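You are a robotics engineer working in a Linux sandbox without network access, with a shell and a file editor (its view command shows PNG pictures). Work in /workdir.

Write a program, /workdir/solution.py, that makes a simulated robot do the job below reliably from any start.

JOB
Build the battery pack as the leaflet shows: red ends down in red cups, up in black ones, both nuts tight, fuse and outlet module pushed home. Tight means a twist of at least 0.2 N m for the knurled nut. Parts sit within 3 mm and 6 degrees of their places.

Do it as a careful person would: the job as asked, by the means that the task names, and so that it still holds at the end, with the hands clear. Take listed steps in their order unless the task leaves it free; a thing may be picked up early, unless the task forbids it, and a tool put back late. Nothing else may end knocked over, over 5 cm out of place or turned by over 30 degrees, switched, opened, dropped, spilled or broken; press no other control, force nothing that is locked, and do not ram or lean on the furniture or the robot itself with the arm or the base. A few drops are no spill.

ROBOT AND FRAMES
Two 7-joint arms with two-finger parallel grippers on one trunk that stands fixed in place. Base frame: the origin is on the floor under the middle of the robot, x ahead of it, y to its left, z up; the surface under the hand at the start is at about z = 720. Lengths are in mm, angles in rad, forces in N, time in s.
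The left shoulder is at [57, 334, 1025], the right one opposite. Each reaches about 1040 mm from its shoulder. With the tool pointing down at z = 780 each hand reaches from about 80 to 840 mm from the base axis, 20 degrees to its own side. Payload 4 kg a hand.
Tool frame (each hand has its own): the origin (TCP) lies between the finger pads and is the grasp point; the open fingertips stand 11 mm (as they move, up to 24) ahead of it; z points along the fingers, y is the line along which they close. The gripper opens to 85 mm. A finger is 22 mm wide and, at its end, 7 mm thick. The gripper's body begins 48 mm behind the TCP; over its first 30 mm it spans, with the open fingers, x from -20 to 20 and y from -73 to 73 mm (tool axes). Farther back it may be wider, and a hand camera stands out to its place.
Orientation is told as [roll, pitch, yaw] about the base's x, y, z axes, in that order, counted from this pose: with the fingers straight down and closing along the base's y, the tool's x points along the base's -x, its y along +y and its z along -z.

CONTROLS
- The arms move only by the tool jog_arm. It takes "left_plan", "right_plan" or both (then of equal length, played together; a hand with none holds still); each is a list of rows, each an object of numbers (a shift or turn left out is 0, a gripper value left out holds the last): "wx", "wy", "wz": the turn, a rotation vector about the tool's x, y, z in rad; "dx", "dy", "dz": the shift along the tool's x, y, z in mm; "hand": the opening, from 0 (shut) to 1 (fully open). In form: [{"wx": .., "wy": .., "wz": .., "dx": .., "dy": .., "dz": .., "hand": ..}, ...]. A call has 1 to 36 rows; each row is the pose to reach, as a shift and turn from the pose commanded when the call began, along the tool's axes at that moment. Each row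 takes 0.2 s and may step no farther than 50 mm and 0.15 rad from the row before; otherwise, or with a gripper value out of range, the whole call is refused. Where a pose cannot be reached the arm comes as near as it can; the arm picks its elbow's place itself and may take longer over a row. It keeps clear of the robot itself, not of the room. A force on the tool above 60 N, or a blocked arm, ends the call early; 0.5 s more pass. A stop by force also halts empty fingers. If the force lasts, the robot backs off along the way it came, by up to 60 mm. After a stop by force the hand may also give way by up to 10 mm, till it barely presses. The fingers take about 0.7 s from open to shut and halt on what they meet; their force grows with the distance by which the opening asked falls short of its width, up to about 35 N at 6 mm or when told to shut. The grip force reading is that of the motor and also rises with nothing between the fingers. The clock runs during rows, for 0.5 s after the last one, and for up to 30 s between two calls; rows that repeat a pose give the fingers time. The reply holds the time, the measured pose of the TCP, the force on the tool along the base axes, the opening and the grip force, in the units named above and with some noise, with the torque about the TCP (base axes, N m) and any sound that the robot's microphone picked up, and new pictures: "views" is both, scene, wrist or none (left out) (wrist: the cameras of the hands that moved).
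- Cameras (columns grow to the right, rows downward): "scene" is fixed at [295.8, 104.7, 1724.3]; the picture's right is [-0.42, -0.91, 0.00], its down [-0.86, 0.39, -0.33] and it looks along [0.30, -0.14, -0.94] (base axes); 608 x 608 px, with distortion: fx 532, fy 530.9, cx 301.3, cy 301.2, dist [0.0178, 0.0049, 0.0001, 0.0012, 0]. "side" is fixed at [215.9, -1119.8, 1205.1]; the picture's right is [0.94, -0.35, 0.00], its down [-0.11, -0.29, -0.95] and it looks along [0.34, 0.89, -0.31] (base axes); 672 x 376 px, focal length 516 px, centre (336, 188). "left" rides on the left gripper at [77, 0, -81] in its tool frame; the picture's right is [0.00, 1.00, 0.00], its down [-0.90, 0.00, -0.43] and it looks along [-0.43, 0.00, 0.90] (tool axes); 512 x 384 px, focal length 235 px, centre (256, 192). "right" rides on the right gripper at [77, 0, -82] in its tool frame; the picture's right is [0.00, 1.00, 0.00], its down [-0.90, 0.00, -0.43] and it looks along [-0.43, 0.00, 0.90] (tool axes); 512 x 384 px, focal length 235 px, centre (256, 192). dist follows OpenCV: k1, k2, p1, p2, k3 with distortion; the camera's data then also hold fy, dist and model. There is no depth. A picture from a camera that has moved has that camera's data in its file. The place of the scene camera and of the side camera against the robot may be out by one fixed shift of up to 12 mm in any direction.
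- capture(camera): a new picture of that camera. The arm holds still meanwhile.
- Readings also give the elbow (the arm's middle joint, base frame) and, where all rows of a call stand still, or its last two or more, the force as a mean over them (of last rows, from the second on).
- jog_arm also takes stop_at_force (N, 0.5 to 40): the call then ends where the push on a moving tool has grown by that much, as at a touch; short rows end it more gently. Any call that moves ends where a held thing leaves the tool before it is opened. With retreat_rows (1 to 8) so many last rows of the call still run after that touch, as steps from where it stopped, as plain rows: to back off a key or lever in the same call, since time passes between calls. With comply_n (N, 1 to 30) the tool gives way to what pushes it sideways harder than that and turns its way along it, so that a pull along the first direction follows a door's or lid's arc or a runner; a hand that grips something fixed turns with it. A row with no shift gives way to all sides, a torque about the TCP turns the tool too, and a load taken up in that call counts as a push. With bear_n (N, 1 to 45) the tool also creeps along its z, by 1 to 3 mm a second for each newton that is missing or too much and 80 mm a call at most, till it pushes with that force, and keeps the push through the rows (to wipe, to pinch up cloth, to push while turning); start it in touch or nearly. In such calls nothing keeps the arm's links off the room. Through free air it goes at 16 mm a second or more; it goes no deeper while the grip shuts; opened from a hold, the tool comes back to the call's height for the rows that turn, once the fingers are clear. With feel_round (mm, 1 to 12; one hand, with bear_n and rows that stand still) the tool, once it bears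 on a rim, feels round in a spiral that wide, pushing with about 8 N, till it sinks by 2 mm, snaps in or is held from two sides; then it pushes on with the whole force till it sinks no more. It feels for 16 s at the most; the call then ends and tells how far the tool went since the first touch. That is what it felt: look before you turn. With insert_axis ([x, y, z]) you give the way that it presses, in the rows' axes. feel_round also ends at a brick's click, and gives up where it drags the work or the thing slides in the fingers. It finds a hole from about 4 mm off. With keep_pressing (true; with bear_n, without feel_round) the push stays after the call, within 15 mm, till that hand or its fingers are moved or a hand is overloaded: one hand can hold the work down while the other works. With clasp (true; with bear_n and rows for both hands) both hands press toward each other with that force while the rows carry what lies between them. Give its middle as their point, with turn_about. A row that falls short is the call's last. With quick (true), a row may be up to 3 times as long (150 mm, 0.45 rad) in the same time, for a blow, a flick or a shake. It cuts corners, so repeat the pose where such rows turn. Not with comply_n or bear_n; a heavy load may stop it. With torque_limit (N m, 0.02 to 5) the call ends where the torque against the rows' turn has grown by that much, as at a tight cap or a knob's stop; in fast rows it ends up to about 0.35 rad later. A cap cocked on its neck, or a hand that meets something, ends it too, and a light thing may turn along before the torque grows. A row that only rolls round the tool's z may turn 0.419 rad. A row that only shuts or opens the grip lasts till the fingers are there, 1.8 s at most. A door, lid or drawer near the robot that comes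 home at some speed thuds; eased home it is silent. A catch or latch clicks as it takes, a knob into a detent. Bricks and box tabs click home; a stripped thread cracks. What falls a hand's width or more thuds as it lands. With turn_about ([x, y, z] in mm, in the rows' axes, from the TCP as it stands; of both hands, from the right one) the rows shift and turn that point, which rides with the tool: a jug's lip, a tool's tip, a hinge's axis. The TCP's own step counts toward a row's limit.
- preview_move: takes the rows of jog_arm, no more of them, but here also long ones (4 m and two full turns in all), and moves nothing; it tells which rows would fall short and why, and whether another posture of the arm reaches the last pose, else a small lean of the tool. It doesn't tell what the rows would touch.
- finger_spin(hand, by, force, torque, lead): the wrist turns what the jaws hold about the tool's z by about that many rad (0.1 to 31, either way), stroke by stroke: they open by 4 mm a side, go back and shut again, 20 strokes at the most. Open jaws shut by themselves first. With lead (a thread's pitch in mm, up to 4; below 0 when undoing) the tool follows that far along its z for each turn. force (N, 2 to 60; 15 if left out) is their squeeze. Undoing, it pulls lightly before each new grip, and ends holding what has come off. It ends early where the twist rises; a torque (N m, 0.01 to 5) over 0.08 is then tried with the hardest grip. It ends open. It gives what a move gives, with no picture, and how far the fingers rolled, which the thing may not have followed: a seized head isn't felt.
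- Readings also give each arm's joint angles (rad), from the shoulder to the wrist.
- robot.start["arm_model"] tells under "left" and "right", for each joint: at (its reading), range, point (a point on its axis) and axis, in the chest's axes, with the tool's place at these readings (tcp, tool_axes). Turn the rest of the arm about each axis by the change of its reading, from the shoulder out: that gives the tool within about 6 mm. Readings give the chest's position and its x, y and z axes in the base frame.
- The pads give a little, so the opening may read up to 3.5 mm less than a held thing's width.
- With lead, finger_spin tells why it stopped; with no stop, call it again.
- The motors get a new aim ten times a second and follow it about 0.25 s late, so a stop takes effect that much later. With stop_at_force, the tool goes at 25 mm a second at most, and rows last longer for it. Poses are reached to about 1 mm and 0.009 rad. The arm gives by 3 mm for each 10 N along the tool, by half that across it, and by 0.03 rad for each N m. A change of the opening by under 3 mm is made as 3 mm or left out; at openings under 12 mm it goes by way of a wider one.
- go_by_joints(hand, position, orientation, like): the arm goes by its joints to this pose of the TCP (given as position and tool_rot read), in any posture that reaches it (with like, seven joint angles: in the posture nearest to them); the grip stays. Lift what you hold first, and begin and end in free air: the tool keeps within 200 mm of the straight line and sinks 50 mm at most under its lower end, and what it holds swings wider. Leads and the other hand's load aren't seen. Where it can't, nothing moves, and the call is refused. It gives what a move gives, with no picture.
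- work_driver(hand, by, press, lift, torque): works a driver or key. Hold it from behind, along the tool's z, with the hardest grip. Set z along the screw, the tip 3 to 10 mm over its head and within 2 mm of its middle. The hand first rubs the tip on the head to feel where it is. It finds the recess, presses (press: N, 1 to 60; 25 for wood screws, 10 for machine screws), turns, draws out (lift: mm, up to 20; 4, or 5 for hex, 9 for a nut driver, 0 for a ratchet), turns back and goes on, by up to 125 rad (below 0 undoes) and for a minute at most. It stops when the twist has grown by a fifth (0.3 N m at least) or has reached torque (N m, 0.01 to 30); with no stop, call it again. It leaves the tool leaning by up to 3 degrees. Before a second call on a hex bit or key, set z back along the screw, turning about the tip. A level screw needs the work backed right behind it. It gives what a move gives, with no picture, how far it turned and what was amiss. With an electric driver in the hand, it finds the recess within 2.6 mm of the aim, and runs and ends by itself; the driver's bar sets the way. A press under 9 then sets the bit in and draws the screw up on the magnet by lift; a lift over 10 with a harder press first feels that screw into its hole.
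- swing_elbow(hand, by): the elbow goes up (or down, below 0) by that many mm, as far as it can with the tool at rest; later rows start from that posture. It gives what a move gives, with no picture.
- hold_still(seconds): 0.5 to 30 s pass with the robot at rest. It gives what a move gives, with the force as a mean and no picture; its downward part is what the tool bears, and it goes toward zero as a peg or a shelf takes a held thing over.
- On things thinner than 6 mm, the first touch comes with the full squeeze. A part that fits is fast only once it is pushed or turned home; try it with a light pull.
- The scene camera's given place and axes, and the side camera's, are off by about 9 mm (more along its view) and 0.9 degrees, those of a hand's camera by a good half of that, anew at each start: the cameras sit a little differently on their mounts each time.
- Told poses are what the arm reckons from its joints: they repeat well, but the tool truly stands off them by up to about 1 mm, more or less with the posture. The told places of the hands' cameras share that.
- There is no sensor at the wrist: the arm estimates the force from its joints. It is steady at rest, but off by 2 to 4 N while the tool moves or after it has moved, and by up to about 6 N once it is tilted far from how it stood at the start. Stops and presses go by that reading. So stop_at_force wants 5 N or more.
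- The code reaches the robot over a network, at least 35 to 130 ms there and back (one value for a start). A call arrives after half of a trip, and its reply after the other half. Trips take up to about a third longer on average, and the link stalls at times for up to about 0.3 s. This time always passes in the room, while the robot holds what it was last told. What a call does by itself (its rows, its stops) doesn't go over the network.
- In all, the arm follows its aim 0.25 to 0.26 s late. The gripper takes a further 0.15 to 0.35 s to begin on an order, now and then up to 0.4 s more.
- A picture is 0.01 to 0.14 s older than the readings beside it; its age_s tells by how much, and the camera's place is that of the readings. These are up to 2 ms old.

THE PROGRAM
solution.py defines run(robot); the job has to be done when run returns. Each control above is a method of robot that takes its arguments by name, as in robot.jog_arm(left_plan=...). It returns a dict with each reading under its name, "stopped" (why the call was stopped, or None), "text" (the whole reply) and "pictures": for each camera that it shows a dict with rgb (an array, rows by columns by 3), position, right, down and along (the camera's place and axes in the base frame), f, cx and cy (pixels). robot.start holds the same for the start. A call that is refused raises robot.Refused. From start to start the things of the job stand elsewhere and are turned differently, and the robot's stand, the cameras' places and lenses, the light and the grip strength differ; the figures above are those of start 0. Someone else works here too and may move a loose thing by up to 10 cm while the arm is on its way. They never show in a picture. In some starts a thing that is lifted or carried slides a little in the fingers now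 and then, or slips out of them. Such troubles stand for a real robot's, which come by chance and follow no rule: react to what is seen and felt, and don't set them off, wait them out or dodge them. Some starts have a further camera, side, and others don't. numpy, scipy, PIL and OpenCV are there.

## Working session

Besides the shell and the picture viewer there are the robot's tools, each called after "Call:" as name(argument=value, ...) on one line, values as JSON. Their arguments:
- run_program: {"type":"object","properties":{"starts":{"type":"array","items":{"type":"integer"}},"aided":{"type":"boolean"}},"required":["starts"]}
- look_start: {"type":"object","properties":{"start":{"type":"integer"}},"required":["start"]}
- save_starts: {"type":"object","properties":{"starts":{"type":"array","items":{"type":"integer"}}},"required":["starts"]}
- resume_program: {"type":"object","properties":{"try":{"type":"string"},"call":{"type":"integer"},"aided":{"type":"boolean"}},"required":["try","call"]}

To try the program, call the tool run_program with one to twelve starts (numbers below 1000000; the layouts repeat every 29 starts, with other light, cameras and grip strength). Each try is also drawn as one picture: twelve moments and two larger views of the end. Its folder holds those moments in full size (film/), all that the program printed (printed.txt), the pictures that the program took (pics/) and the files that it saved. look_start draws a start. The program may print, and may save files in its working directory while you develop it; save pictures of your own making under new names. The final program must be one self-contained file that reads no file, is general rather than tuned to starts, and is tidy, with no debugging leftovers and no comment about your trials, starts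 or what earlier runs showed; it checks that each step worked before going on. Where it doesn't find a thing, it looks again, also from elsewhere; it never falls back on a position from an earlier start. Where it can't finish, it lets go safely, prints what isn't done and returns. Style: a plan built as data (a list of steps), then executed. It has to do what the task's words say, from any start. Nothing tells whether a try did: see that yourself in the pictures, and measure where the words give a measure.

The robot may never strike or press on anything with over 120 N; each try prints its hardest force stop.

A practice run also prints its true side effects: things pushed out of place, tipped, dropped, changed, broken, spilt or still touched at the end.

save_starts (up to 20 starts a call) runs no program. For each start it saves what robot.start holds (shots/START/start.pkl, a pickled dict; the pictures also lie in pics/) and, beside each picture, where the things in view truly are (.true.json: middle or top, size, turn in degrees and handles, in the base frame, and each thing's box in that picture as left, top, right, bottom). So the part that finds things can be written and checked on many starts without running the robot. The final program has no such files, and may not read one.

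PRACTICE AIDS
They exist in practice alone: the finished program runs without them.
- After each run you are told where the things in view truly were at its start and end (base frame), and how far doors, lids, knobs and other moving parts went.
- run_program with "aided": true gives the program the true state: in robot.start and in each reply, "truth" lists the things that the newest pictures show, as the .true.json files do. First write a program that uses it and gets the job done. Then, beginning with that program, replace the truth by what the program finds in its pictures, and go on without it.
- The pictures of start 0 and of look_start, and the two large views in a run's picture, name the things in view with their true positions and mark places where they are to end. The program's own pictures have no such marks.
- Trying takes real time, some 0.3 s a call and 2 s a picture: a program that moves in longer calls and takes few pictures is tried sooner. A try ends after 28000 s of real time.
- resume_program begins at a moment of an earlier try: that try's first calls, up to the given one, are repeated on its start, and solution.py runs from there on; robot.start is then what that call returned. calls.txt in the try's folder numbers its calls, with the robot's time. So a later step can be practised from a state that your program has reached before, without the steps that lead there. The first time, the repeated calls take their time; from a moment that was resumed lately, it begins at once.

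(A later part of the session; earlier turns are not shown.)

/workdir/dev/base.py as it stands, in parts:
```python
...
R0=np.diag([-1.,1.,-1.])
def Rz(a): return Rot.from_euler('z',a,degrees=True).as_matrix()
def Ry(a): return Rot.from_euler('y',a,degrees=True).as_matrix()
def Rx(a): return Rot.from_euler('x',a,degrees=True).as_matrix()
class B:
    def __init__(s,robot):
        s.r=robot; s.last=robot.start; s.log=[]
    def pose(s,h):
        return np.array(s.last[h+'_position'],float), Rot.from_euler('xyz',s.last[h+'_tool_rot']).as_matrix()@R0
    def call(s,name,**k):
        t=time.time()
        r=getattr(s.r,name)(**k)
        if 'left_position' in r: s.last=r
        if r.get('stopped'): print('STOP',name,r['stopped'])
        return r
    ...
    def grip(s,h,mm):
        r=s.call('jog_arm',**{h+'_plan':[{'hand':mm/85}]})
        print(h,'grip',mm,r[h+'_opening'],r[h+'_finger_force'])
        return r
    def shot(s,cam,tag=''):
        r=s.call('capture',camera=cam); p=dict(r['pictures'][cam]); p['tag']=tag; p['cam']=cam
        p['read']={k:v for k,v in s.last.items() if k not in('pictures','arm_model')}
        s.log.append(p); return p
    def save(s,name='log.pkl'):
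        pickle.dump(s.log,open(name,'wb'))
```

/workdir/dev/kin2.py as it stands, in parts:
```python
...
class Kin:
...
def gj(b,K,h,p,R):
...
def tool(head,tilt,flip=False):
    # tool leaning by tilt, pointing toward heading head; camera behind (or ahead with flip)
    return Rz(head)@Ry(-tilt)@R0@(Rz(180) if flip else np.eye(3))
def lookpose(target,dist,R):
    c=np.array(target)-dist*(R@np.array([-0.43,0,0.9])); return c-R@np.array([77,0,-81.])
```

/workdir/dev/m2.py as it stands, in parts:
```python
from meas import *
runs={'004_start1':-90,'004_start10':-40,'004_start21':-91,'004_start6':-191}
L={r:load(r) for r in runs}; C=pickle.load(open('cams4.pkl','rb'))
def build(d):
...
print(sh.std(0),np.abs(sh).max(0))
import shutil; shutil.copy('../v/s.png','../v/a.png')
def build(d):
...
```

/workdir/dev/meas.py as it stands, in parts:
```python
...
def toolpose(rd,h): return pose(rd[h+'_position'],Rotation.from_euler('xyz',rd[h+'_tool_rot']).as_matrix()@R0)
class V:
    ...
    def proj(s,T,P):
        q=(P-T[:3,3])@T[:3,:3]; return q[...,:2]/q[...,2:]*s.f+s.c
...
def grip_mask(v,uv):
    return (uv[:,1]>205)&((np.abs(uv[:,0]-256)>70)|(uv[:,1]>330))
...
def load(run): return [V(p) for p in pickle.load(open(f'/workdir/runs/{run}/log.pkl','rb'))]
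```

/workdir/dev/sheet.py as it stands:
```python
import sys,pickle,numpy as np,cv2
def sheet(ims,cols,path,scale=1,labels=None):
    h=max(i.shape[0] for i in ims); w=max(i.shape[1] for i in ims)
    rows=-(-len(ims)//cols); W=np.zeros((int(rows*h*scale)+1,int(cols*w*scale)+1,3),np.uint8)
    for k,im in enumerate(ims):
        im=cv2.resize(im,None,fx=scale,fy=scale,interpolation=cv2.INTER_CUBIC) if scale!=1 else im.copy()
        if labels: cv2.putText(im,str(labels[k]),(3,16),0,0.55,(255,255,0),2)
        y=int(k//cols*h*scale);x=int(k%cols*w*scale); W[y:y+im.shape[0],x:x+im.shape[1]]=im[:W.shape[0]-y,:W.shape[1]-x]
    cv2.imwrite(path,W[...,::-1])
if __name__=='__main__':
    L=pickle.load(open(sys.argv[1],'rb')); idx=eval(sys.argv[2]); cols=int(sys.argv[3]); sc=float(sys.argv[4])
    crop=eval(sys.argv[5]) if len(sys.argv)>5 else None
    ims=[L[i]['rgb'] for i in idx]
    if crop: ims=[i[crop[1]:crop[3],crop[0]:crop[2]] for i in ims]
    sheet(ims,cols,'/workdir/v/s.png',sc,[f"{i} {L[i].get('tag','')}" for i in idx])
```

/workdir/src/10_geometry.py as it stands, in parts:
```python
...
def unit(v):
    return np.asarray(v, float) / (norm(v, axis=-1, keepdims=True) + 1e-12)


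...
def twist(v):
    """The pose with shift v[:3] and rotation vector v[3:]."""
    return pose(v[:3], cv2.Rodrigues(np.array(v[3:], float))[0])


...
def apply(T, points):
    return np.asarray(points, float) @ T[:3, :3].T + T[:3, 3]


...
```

View /workdir/v/s.png

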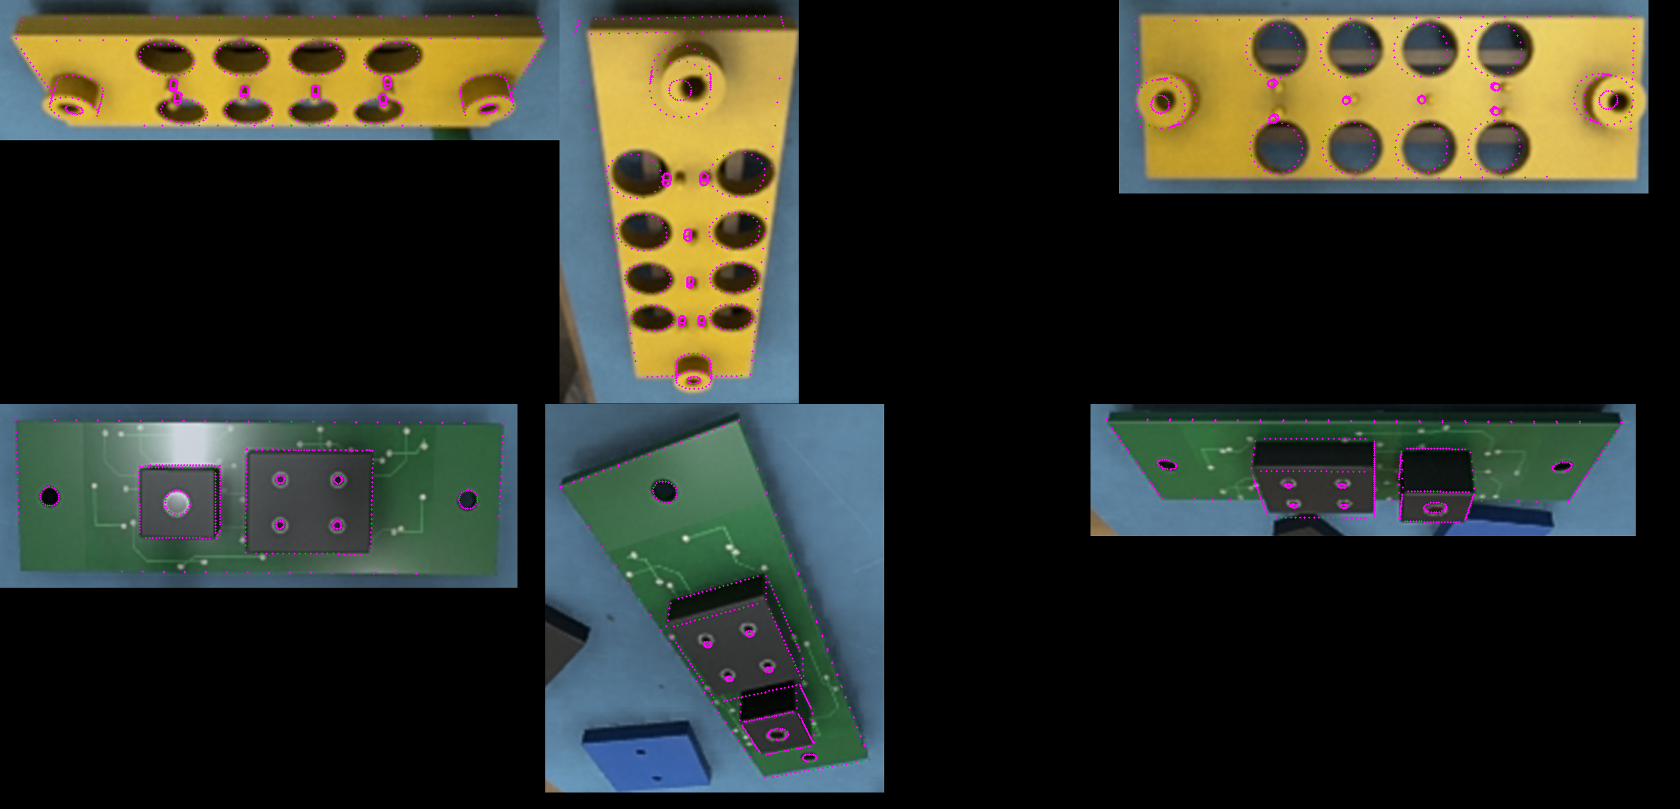

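```bash
cd /workdir; python3 - <<'E'
s=open('dev/base.py').read()
s=s.replace("class B:","LOG=open('log.txt','w')\ndef print(*a):\n    LOG.write(' '.join(map(str,a))+'\\n'); LOG.flush()\nclass B:")
open('dev/base.py','w').write(s)
E
cat > dev/e3.py <<'E'
def run(robot):
    np.set_printoptions(suppress=True,linewidth=200)
    b=B(robot); t=time.time(); K={h:Kin(robot.start,h) for h in('left','right')}
    T=robot.start['truth']; T=T['things'] if isinstance(T,dict) else T
    yb=[x for x in T if x['name']=='cell holder'][0]['centre'][1]-130
    def still(h,tag):
        r=b.call('jog_arm',**{h+'_plan':[{'dx':0},{'dx':0}]},views='wrist')
        p=dict(r['pictures'][h]); p['tag']=tag; p['cam']=h; p['read']={k:v for k,v in r.items() if k!='pictures'}; b.log.append(p); return p
    def look(h,target,dist,head,tilt,flip,tag):
        R=tool(head,tilt,flip); r=gj(b,K,h,lookpose(target,dist,R),R)
        if r: still(h,tag)
        return r
    gj(b,K,'left',[450,450,1000],R0)
    for i in range(4):
        print(b.last['left_position'],b.last['left_tool_rot'],robot.capture(camera='left')['pictures']['left']['position']); b.call('hold_still',seconds=0.5)
    for d in(0.2,0.2,0.2,0.2,-0.2,-0.2,-0.2,-.2,0.5,-0.5,1,-1):
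        r=b.call('jog_arm',left_plan=[{'dx':d,'dy':d,'dz':d}]); print(d,r['left_position'],r['left_tool_rot'],robot.capture(camera='left')['pictures']['left']['position'],r['left_force'])
    for h,s in(('right',1),('left',-1)):
        for tgt,head,tilt,flip,d in(([720,yb,770],20*s,5,0,270),([660,yb-s*60,770],80*s,5,0,300),([680,yb,770],80*s,30,0,250),([720,yb-s*40,770],10*s,25,1,330),([700,yb+s*50,770],70*s,45,1,280),([660,yb,770],-30*s,10,1,300)):
            look(h,tgt,d,head,tilt,flip,'base')
        if h=='right':
            for x in T:
                if 'link' in x['name'] and 'red' not in x['name'] or 'nut' in x['name']:
                    look(h,x['centre'],160,0,25,1,x['name']); look(h,x['centre'],160,70,10,0,x['name'])
            for y in(-190,-310):
                look(h,[850,yb+y,735],190,0,40,0,'far'); look(h,[850,yb+y,735],190,10,40,1,'far');look(h,[850,yb+y,735],190,70,40,0,'far')
            gj(b,K,'right',[450,-450,1000],R0)
    # gripper views
    gj(b,K,'left',[560,170,900],tool(0,0))
    for w in(85,55,32,18,0):
        b.grip('left',w); still('left','own%d'%w)
    R=Rz(90)@Ry(-62)@R0
    gj(b,K,'right',lookpose([560,170,960],300,R),R)
    b.shot('right','side0'); b.grip('left',85); b.shot('right','side85')
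    gj(b,K,'left',[560,170,900],tool(-90,0))
    for w in(85,55,18):
        b.grip('left',w); b.shot('right','front%d'%w)
    b.shot('side','side')
    b.save(); print(time.time()-t)
E
cat dev/base.py dev/kin2.py dev/e3.py > solution.py
```

```text
(no output)
```

Call:
run_program(starts=[1,21,2], aided=true)

```text
start 1: the program ran to its end; ended at 212 s after 99 calls; force stops 0; side effects: none; picture: runs/005_start1/film.png
truly, at the start (base frame, mm): lithium cell middle [540.0, 287.0, 764.0], turned -154.0 degrees; lithium cell middle [768.0, 280.0, 764.0], turned 167.0 degrees; lithium cell middle [822.0, 269.0, 764.0], turned 157.0 degrees; lithium cell middle [822.0, 64.0, 764.0], turned -80.0 degrees; lithium cell middle [607.0, 123.0, 764.0], turned 90.0 degrees; lithium cell middle [815.0, 110.0, 764.0], turned -86.0 degrees; lithium cell middle [499.0, 267.0, 764.0], turned 44.0 degrees; lithium cell middle [597.0, -136.0, 764.0], turned 113.0 degrees; spacer sleeve middle [676.0, 164.0, 760.0], turned 78.0 degrees; spacer sleeve middle [642.0, 240.0, 760.0], turned 2.0 degrees; cell holder middle [550.0, 40.0, 750.0], turned -90.0 degrees; red link middle [612.0, -193.0, 737.0], turned -83.0 degrees; blue link middle [754.0, -286.0, 737.0], turned -101.0 degrees; black link middle [762.0, -375.0, 737.0], turned -62.0 degrees; protection board middle [670.0, -350.0, 752.0], turned -90.0 degrees; knurled nut middle [531.0, -314.0, 739.0], turned 153.0 degrees
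truly, at the end (base frame, mm): lithium cell middle [540.0, 287.0, 764.0], turned -154.0 degrees; lithium cell middle [768.0, 280.0, 764.0], turned 167.0 degrees; lithium cell middle [822.0, 269.0, 764.0], turned 157.0 degrees; lithium cell middle [822.0, 64.0, 764.0], turned -80.0 degrees; lithium cell middle [607.0, 123.0, 764.0], turned 90.0 degrees; lithium cell middle [815.0, 110.0, 764.0], turned -86.0 degrees; lithium cell middle [499.0, 267.0, 764.0], turned 45.0 degrees; lithium cell middle [597.0, -136.0, 764.0], turned 113.0 degrees; spacer sleeve middle [676.0, 164.0, 760.0], turned 78.0 degrees; spacer sleeve middle [642.0, 240.0, 760.0], turned 2.0 degrees; cell holder middle [550.0, 40.0, 750.0], turned -90.0 degrees; red link middle [612.0, -193.0, 737.0], turned -83.0 degrees; blue link middle [754.0, -286.0, 737.0], turned -101.0 degrees; black link middle [758.0, -367.0, 737.0], turned -45.0 degrees; protection board middle [670.0, -350.0, 752.0], turned -90.0 degrees; knurled nut middle [531.0, -314.0, 739.0], turned 153.0 degrees

start 21: the program ran to its end; ended at 202 s after 99 calls; force stops 0; side effects: none; picture: runs/005_start21/film.png
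truly, at the start (base frame, mm): lithium cell middle [828.0, 234.0, 764.0], turned 122.0 degrees; lithium cell middle [579.0, 212.0, 764.0], turned -179.0 degrees; lithium cell middle [628.0, 158.0, 764.0], turned -107.0 degrees; lithium cell middle [863.0, -90.0, 732.0], turned 135.0 degrees; lithium cell middle [683.0, 218.0, 764.0], turned -47.0 degrees; lithium cell middle [749.0, 297.0, 764.0], turned -10.0 degrees; lithium cell middle [640.0, 324.0, 752.0], turned -100.0 degrees; lithium cell middle [646.0, -102.0, 764.0], turned -9.0 degrees; spacer sleeve middle [743.0, 145.0, 760.0], turned -178.0 degrees; spacer sleeve middle [612.0, 123.0, 760.0], turned -36.0 degrees; cell holder middle [550.0, 40.0, 750.0], turned -90.0 degrees; red link middle [789.0, -274.0, 737.0], turned 142.0 degrees; blue link middle [622.0, -188.0, 737.0], turned -79.0 degrees; black link middle [770.0, -390.0, 737.0], turned -90.0 degrees; protection board middle [670.0, -350.0, 752.0], turned -90.0 degrees; knurled nut middle [538.0, -129.0, 739.0], turned 60.0 degrees
truly, at the end (base frame, mm): lithium cell middle [828.0, 234.0, 764.0], turned 122.0 degrees; lithium cell middle [579.0, 212.0, 764.0], turned -179.0 degrees; lithium cell middle [628.0, 158.0, 764.0], turned -107.0 degrees; lithium cell middle [862.0, -84.0, 729.0], turned 90.0 degrees; lithium cell middle [683.0, 218.0, 764.0], turned -47.0 degrees; lithium cell middle [749.0, 297.0, 764.0], turned -10.0 degrees; lithium cell middle [640.0, 324.0, 752.0], turned -100.0 degrees; lithium cell middle [548.0, -239.0, 741.0], turned 98.0 degrees; spacer sleeve middle [743.0, 145.0, 760.0], turned -178.0 degrees; spacer sleeve middle [612.0, 123.0, 760.0], turned -36.0 degrees; cell holder middle [550.0, 40.0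, 750.0], turned -90.0 degrees; red link middle [803.0, -382.0, 737.0], turned -19.0 degrees; blue link middle [622.0, -189.0, 737.0], turned -79.0 degrees; black link middle [746.0, -397.0, 737.0], turned -121.0 degrees; protection board middle [671.0, -352.0, 752.0], turned -90.0 degrees; knurled nut middle [538.0, -129.0, 739.0], turned 60.0 degrees

start 2: the program ran to its end; ended at 235 s after 103 calls; force stops 0; side effects: none; picture: runs/005_start2/film.png
truly, at the start (base frame, mm): lithium cell middle [753.0, 322.0, 764.0], turned -37.0 degrees; lithium cell middle [497.0, 178.0, 764.0], turned 8.0 degrees; lithium cell middle [633.0, 201.0, 764.0], turned 30.0 degrees; lithium cell middle [846.0, -92.0, 752.0], turned -124.0 degrees; lithium cell middle [697.0, 224.0, 764.0], turned 57.0 degrees; lithium cell middle [637.0, 287.0, 764.0], turned -126.0 degrees; lithium cell middle [810.0, 195.0, 764.0], turned -37.0 degrees; lithium cell middle [663.0, 121.0, 764.0], turned -136.0 degrees; spacer sleeve middle [519.0, 238.0, 760.0], turned 83.0 degrees; spacer sleeve middle [561.0, 352.0, 760.0], turned 64.0 degrees; cell holder middle [550.0, 90.0, 750.0], turned -90.0 degrees; red link middle [721.0, -172.0, 737.0], turned -93.0 degrees; blue link middle [770.0, -270.0, 737.0], turned -90.0 degrees; black link middle [770.0, -340.0, 737.0], turned -90.0 degrees; protection board middle [670.0, -300.0, 752.0], turned -90.0 degrees; knurled nut middle [550.0, -70.0, 739.0], turned -90.0 degrees
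truly, at the end (base frame, mm): lithium cell middle [753.0, 322.0, 764.0], turned -37.0 degrees; lithium cell middle [497.0, 178.0, 764.0], turned 8.0 degrees; lithium cell middle [633.0, 201.0, 764.0], turned 30.0 degrees; lithium cell middle [846.0, -92.0, 752.0], turned -124.0 degrees; lithium cell middle [697.0, 224.0, 764.0], turned 57.0 degrees; lithium cell middle [637.0, 287.0, 764.0], turned -126.0 degrees; lithium cell middle [810.0, 195.0, 764.0], turned -37.0 degrees; lithium cell middle [663.0, 121.0, 764.0], turned -136.0 degrees; spacer sleeve middle [519.0, 238.0, 760.0], turned 83.0 degrees; spacer sleeve middle [561.0, 352.0, 760.0], turned 64.0 degrees; cell holder middle [550.0, 90.0, 750.0], turned -90.0 degrees; red link middle [724.0, -212.0, 737.0], turned -88.0 degrees; blue link middle [773.0, -248.0, 737.0], turned -50.0 degrees; black link middle [774.0, -265.0, 747.0], turned 129.0 degrees; protection board middle [669.0, -300.0, 752.0], turned -89.0 degrees; knurled nut middle [550.0, -70.0, 739.0], turned -90.0 degrees
```

```bash
cd /workdir; head -17 runs/005_start1/log.txt | cut -c1-120; grep -E "NO IK|REF|STOP|grip" runs/005_start1/log.txt; python3 -c "
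import pickle
print([(i,p['tag']) for i,p in enumerate(pickle.load(open('runs/005_start1/log.pkl','rb')))])"
```

```text
left gj [ 450  450 1000] err [-0.4  0.5  0.1] [-0.11 -0.11 -0.  ] q [-1.17  0.79 -1.63  1.68  0.79  1.54  2.62] dq [ 0.0
[449.6, 450.5, 1000.1] [-0.002, -0.002, 0.0] [ 372.7  449.7 1081.1]
[449.8, 450.1, 1000.3] [-0.002, -0.002, 0.0] [ 372.8  449.4 1081.2]
[449.8, 450.1, 1000.2] [-0.002, -0.002, 0.0] [ 372.8  449.4 1081.2]
[449.8, 450.1, 1000.2] [-0.002, -0.002, 0.0] [ 372.8  449.4 1081.2]
0.2 [449.8, 450.1, 1000.2] [-0.002, -0.002, 0.0] [ 372.8  449.4 1081.2] [3.3, -0.4, 0.6]
0.2 [449.8, 450.1, 1000.2] [-0.002, -0.002, 0.0] [ 372.8  449.4 1081.2] [3.5, -0.2, 0.6]
0.2 [449.3, 450.5, 999.6] [-0.002, -0.002, 0.0] [ 372.4  449.7 1080.6] [3.4, -0.6, 0.4]
0.2 [449.4, 450.4, 999.8] [-0.002, -0.002, 0.0] [ 372.5  449.6 1080.7] [3.4, -0.6, 0.3]
-0.2 [449.4, 450.4, 999.7] [-0.002, -0.002, 0.0] [ 372.5  449.6 1080.7] [3.4, -0.5, 0.3]
-0.2 [449.4, 450.4, 999.7] [-0.002, -0.002, 0.0] [ 372.5  449.6 1080.7] [3.4, -0.6, 0.4]
-0.2 [449.4, 450.4, 999.8] [-0.002, -0.002, 0.0] [ 372.5  449.6 1080.7] [3.3, -0.7, 0.2]
-0.2 [450.3, 449.7, 999.6] [-0.002, -0.002, 0.0] [ 373.4  448.9 1080.5] [2.8, -1.1, 0.7]
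0.5 [449.3, 450.6, 999.7] [-0.002, -0.002, 0.0] [ 372.4  449.6 1080.7] [2.8, -0.8, 1.2]
-0.5 [450.2, 449.7, 999.7] [-0.002, -0.002, 0.0] [ 373.3  448.7 1080.6] [2.3, -0.3, 1.8]
1 [448.5, 451.3, 998.9] [-0.002, -0.002, 0.0] [ 371.8  450.2 1080.2] [2.5, -0.8, 1.8]
-1 [450.0, 450.2, 1000.3] [-0.002, -0.002, 0.0] [ 373.   449.  1081.1] [1.5, -1.0, 1.8]
NO IK right [ 829. -458.  801.] 768.4539665633996
NO IK left [670. -72. 928.] 735.4281101764758
NO IK left [676. -81. 965.] 758.8541760994738
left grip 85 85.2 0.1
left grip 55 55.2 0.1
left grip 32 32.4 0.0
left grip 18 18.5 0.2
left grip 0 0.0 20.0
left grip 85 85.2 0.0
left grip 85 85.2 0.1
left grip 55 55.2 0.1
left grip 18 17.9 0.1
[(0, 'base'), (1, 'base'), (2, 'base'), (3, 'base'), (4, 'base'), (5, 'base'), (6, 'blue link'), (7, 'blue link'), (8, 'black link'), (9, 'black link'), (10, 'knurled nut'), (11, 'knurled nut'), (12, 'far'), (13, 'far'), (14, 'far'), (15, 'far'), (16, 'far'), (17, 'base'), (18, 'base'), (19, 'base'), (20, 'base'), (21, 'own85'), (22, 'own55'), (23, 'own32'), (24, 'own18'), (25, 'own0'), (26, 'side0'), (27, 'side85'), (28, 'front85'), (29, 'front55'), (30, 'front18'), (31, 'side')]
```

```bash
cd /workdir; tail -qn1 runs/005_*/log.txt; ls -la --time-style=full-iso runs/005_start1 | head; python3 dev/sheet.py runs/005_start1/log.pkl "[26,27,28,29,30,24]" 3 1.2
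```

```text
774.904922246933
947.9839744567871
801.2360525131226
total 19960
drwxr-xr-x  4 agent agent     4096 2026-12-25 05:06:45.790173791 +0000 .
drwxr-xr-x 10 agent agent     4096 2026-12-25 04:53:12.978139508 +0000 ..
-rw-r--r--  1 agent agent     1947 1970-01-01 00:00:00.000000000 +0000 calls.txt
drwxr-xr-x  2 agent agent     4096 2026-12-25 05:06:45.774173790 +0000 film
-rw-r--r--  1 agent agent  1209293 1970-01-01 00:00:00.000000000 +0000 film.png
-rw-r--r--  1 agent agent 19187427 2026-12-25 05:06:07.378172171 +0000 log.pkl
-rw-r--r--  1 agent agent     6300 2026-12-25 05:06:07.378172171 +0000 log.txt
drwxr-xr-x  2 agent agent     4096 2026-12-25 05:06:07.349988338 +0000 pics
-rw-r--r--  1 agent agent        0 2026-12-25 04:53:12.234348933 +0000 printed.txt
```

View /workdir/v/s.png

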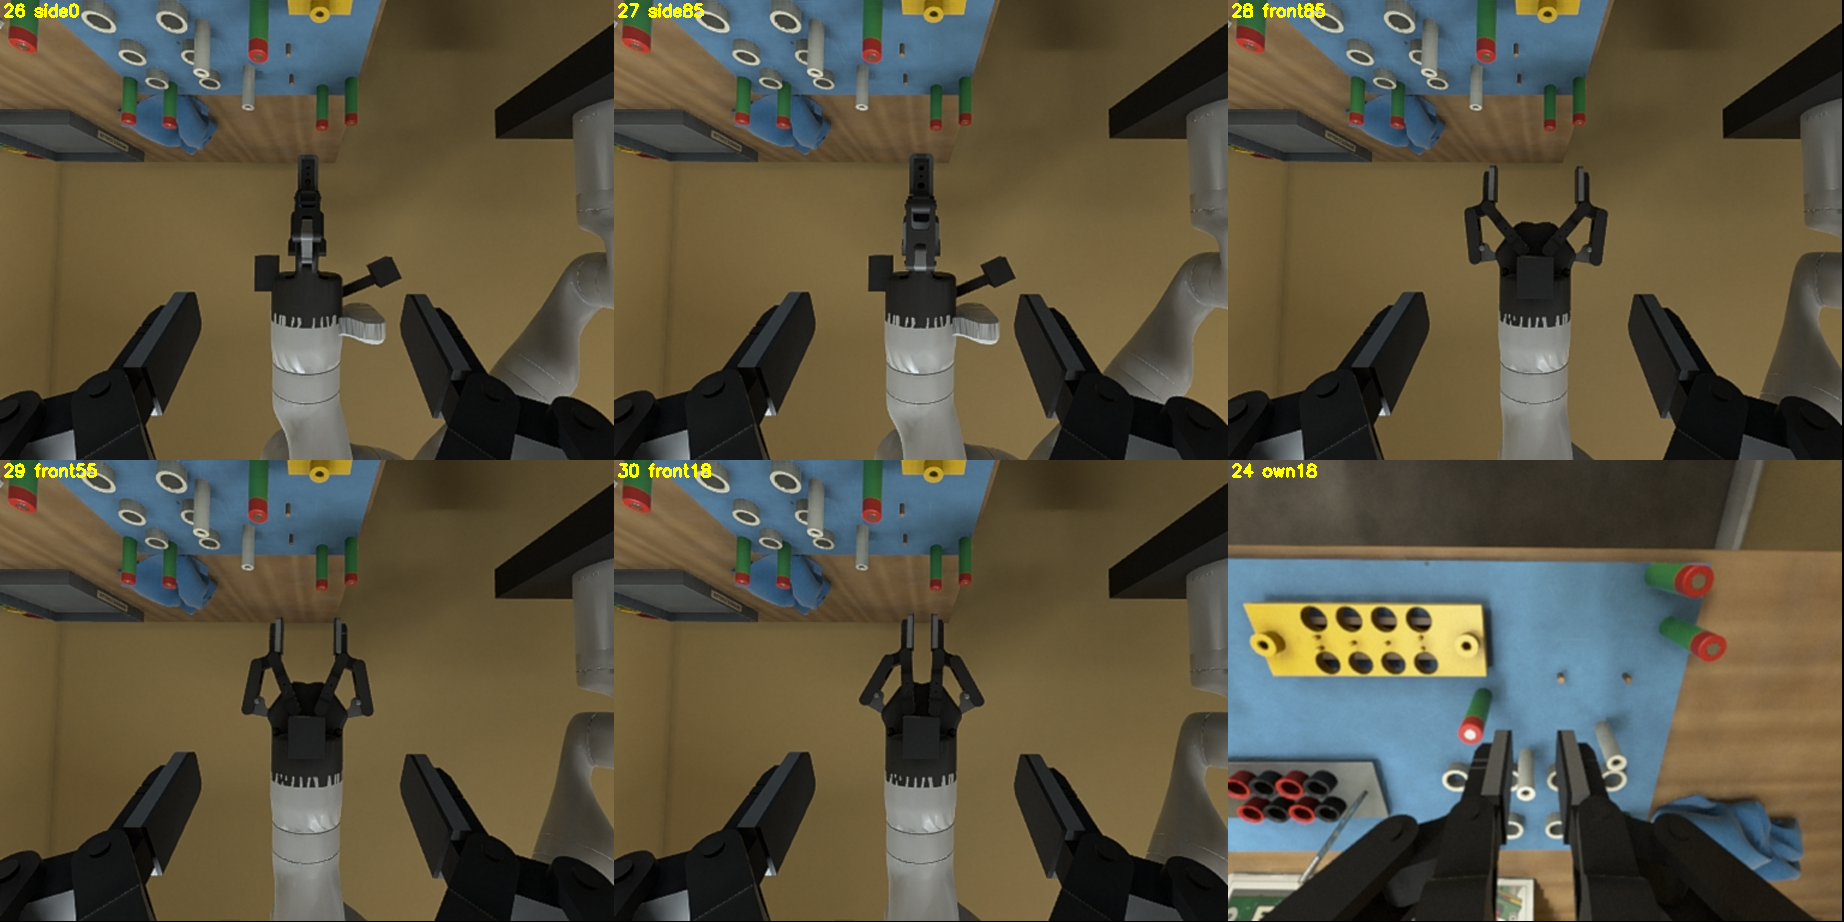

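```bash
cd /workdir/dev; cat > m3.py <<'E'
from meas import *
L=load('005_start1'); C=pickle.load(open('cams4.pkl','rb')); ims=[]
for i,ax in((27,0),(28,1),(29,1),(30,1)):
    v=L[i]; T=toolpose(v.p['read'],'left'); res=0.5
    a=np.arange(-100,115,res) if ax==0 else np.arange(-90,90,res); z=np.arange(35,-200,-res); Zz,A=np.meshgrid(z,a,indexing='ij')
    P=np.stack([A*(ax==0),A*(ax==1),Zz],-1); uv=v.proj(v.T@C['004_start1','right'],apply(T,P)).astype(np.float32)
    im=cv2.remap(v.p['rgb'],uv,None,cv2.INTER_CUBIC); im=(255*(im/255.)**.55).astype(np.uint8)
    for k in range(-100,115,20):
        x=int((k-a[0])/res); im[::3,x:x+1]=(0,255,255) if k else (255,0,0); cv2.putText(im,str(k),(x-10,465),0,.35,(255,255,0),1)
    for k in range(20,-200,-20):
        y=int((35-k)/res); im[y,::3]=(0,255,255) if k else (255,0,0); cv2.putText(im,str(k),(2,y),0,.35,(255,255,0),1)
    ims.append(im)
cv2.imwrite('../v/s.png',cv2.resize(np.hstack(ims),None,fx=1.25,fy=1.25,interpolation=cv2.INTER_CUBIC)[...,::-1])
ims=[]
for r,ii in(('005_start1',[12,13,14,15,16]),('005_start21',[12,13,14,15,16]),('005_start2',[12,13,14,15,16])):
    L=load(r); ims+=[L[i].p['rgb'][60:300,96:416] for i in ii]
sheet(ims,5,'../v/a.png',1.2)
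E
python3 m3.py
```

```text
(no output)
```

View /workdir/v/s.png

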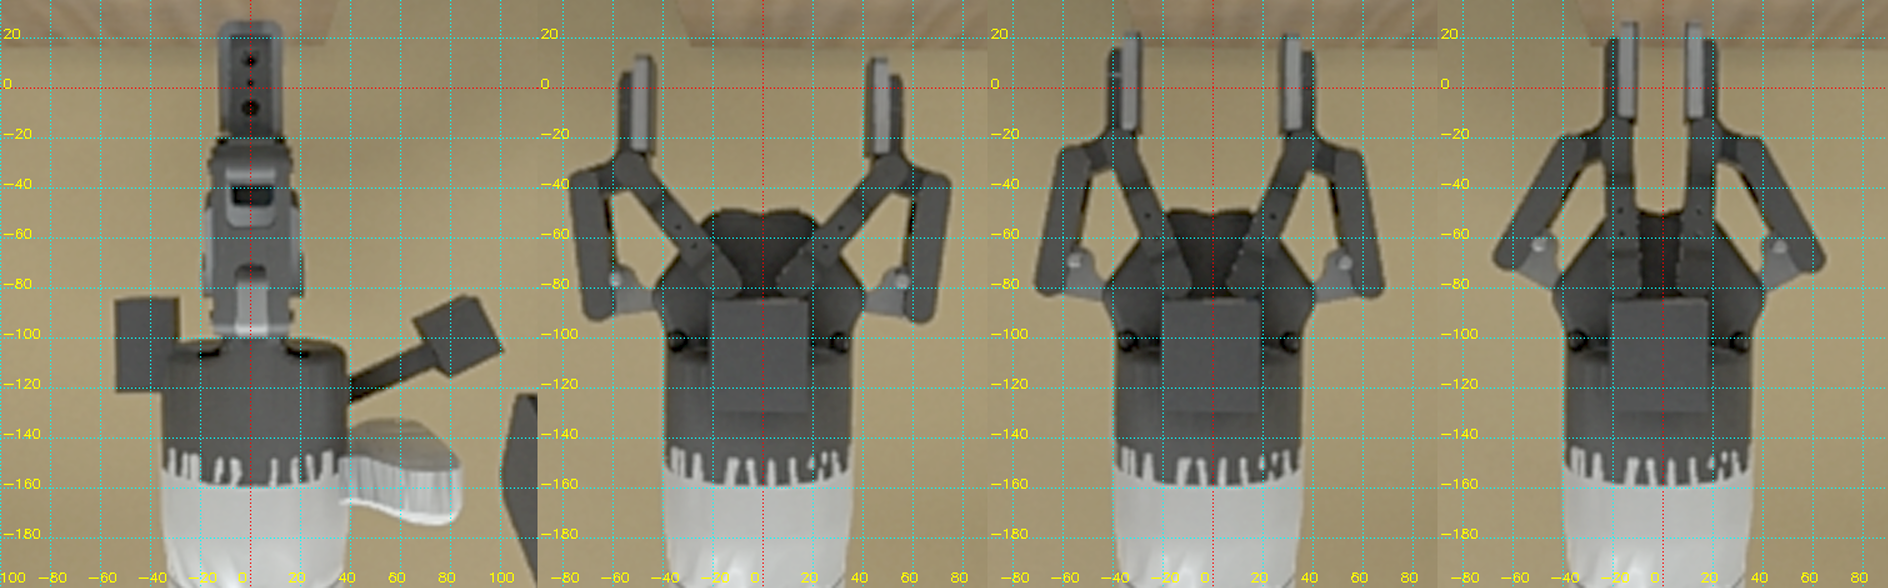

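View /workdir/v/a.png

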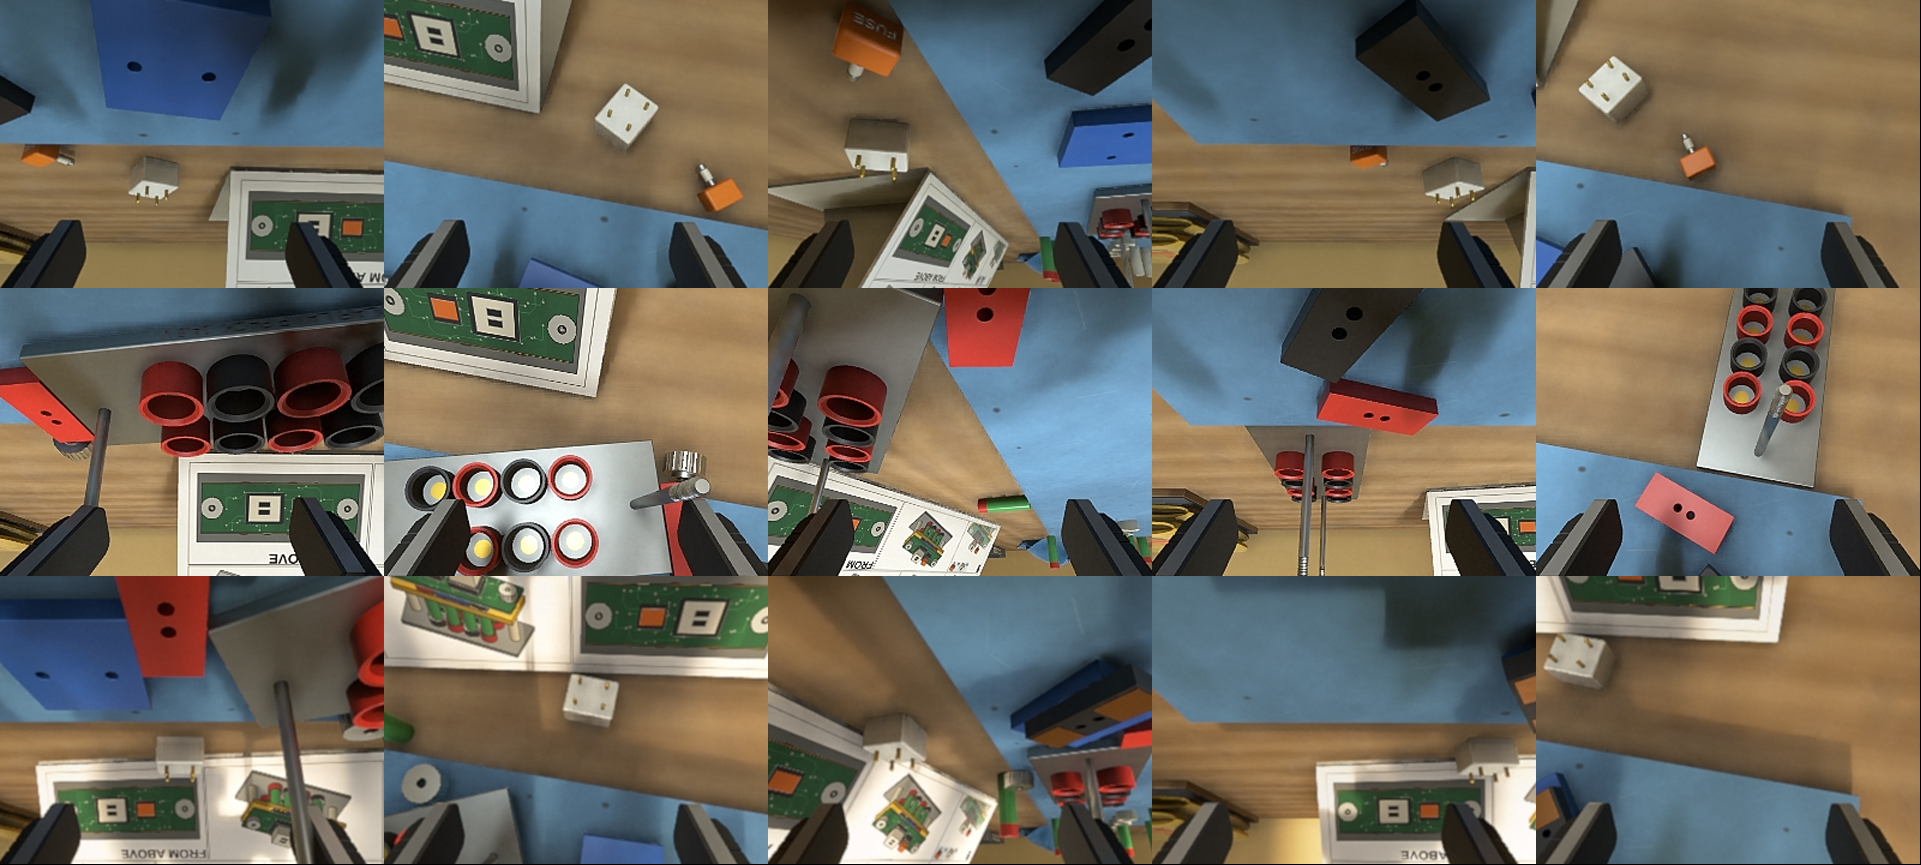

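```bash
cd /workdir/dev; cat > m4.py <<'E'
from meas import *
# natural-feature bundle adjustment as an independent reference
from scipy.optimize import least_squares
def feats(v):
    g=cv2.cvtColor(v.p['rgb'],cv2.COLOR_RGB2GRAY); g=cv2.resize(g,None,fx=2,fy=2,interpolation=cv2.INTER_CUBIC)
    k,d=cv2.SIFT_create(contrastThreshold=0.015,enable_precise_upscale=True).detectAndCompute(g,None); uv=(np.array([x.pt for x in k])+.5)/2-.5
    ok=~grip_mask(v,uv); return uv[ok],d[ok]
for run,nb in(('005_start1',12),('004_start1',99),('004_start10',99)):
    L=[v for v in load(run)[:21] if v.cam in('left','right') and v.p['tag'] in('base','over','holder','board')]
    F=[feats(v) for v in L]; M=[]
    for i,j in itertools.combinations(range(len(L)),2):
        m=cv2.BFMatcher().knnMatch(F[i][1],F[j][1],k=2)
        for a,b in m:
            if a.distance<.75*b.distance: M.append((i,j,*F[i][0][a.queryIdx],*F[j][0][a.trainIdx]))
    M=np.array(M); I=M[:,0].astype(int); J=M[:,1].astype(int); ci=np.array([v.cam=='right' for v in L])*1
    def res(x):
        T=np.array([v.T@twist(x[6*c:6*c+6]*[1,1,1,.002,.002,.002]) for v,c in zip(L,ci)])
        def ray(I,uv): return unit(np.einsum('nij,nj->ni',T[I,:3,:3],np.c_[(uv-L[0].c)/L[0].f,np.ones(len(I))]))
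        a,b=ray(I,M[:,2:4]),ray(J,M[:,4:6]); n=np.cross(a,b); d=T[J,:3,3]-T[I,:3,3]
        e=(d*unit(n)).sum(1); s=(np.cross(d,b)*n).sum(1)/(n*n).sum(1)
        return e/np.maximum(s,100)*235/1.4
    x=np.zeros(12); keep=np.abs(res(x))<15
    for sc in(4,2,1,.5,.3): x=least_squares(lambda x:np.r_[res(x)[keep],x/5*.1],x,loss='cauchy',f_scale=sc).x
    r=res(x); print(run,len(M),(np.abs(r)<1).sum(),np.median(np.abs(r[np.abs(r)<1.5])),x[:6]*[1,1,1,.115,.115,.115],x[6:]*[1,1,1,.115,.115,.115])
C=pickle.load(open('cams4.pkl','rb'))
E
time python3 m4.py; python3 sheet.py ../runs/005_start1/log.pkl "[0,1,2,3,4,5]" 3 1
```

```text
005_start1 5550 1796 0.1908780102081528 [-1.94 -2.15  8.02 -0.39  0.73 -0.27] [ 2.4  -0.81 -2.47  0.51 -0.12 -0.43]
004_start1 12918 3021 0.2769079957023212 [-2.01 -0.37  9.15  0.01  0.81 -0.27] [ 1.56 -2.4  -1.94  0.29 -0.06 -0.44]
004_start10 8268 1932 0.22265259522952505 [-2.73 -1.13 -7.55 -0.24  0.1   0.34] [ 0.41  0.07  0.6  -0.1  -0.03  0.51]
real	0m32.269s
user	0m44.248s
sys	0m2.652s
```

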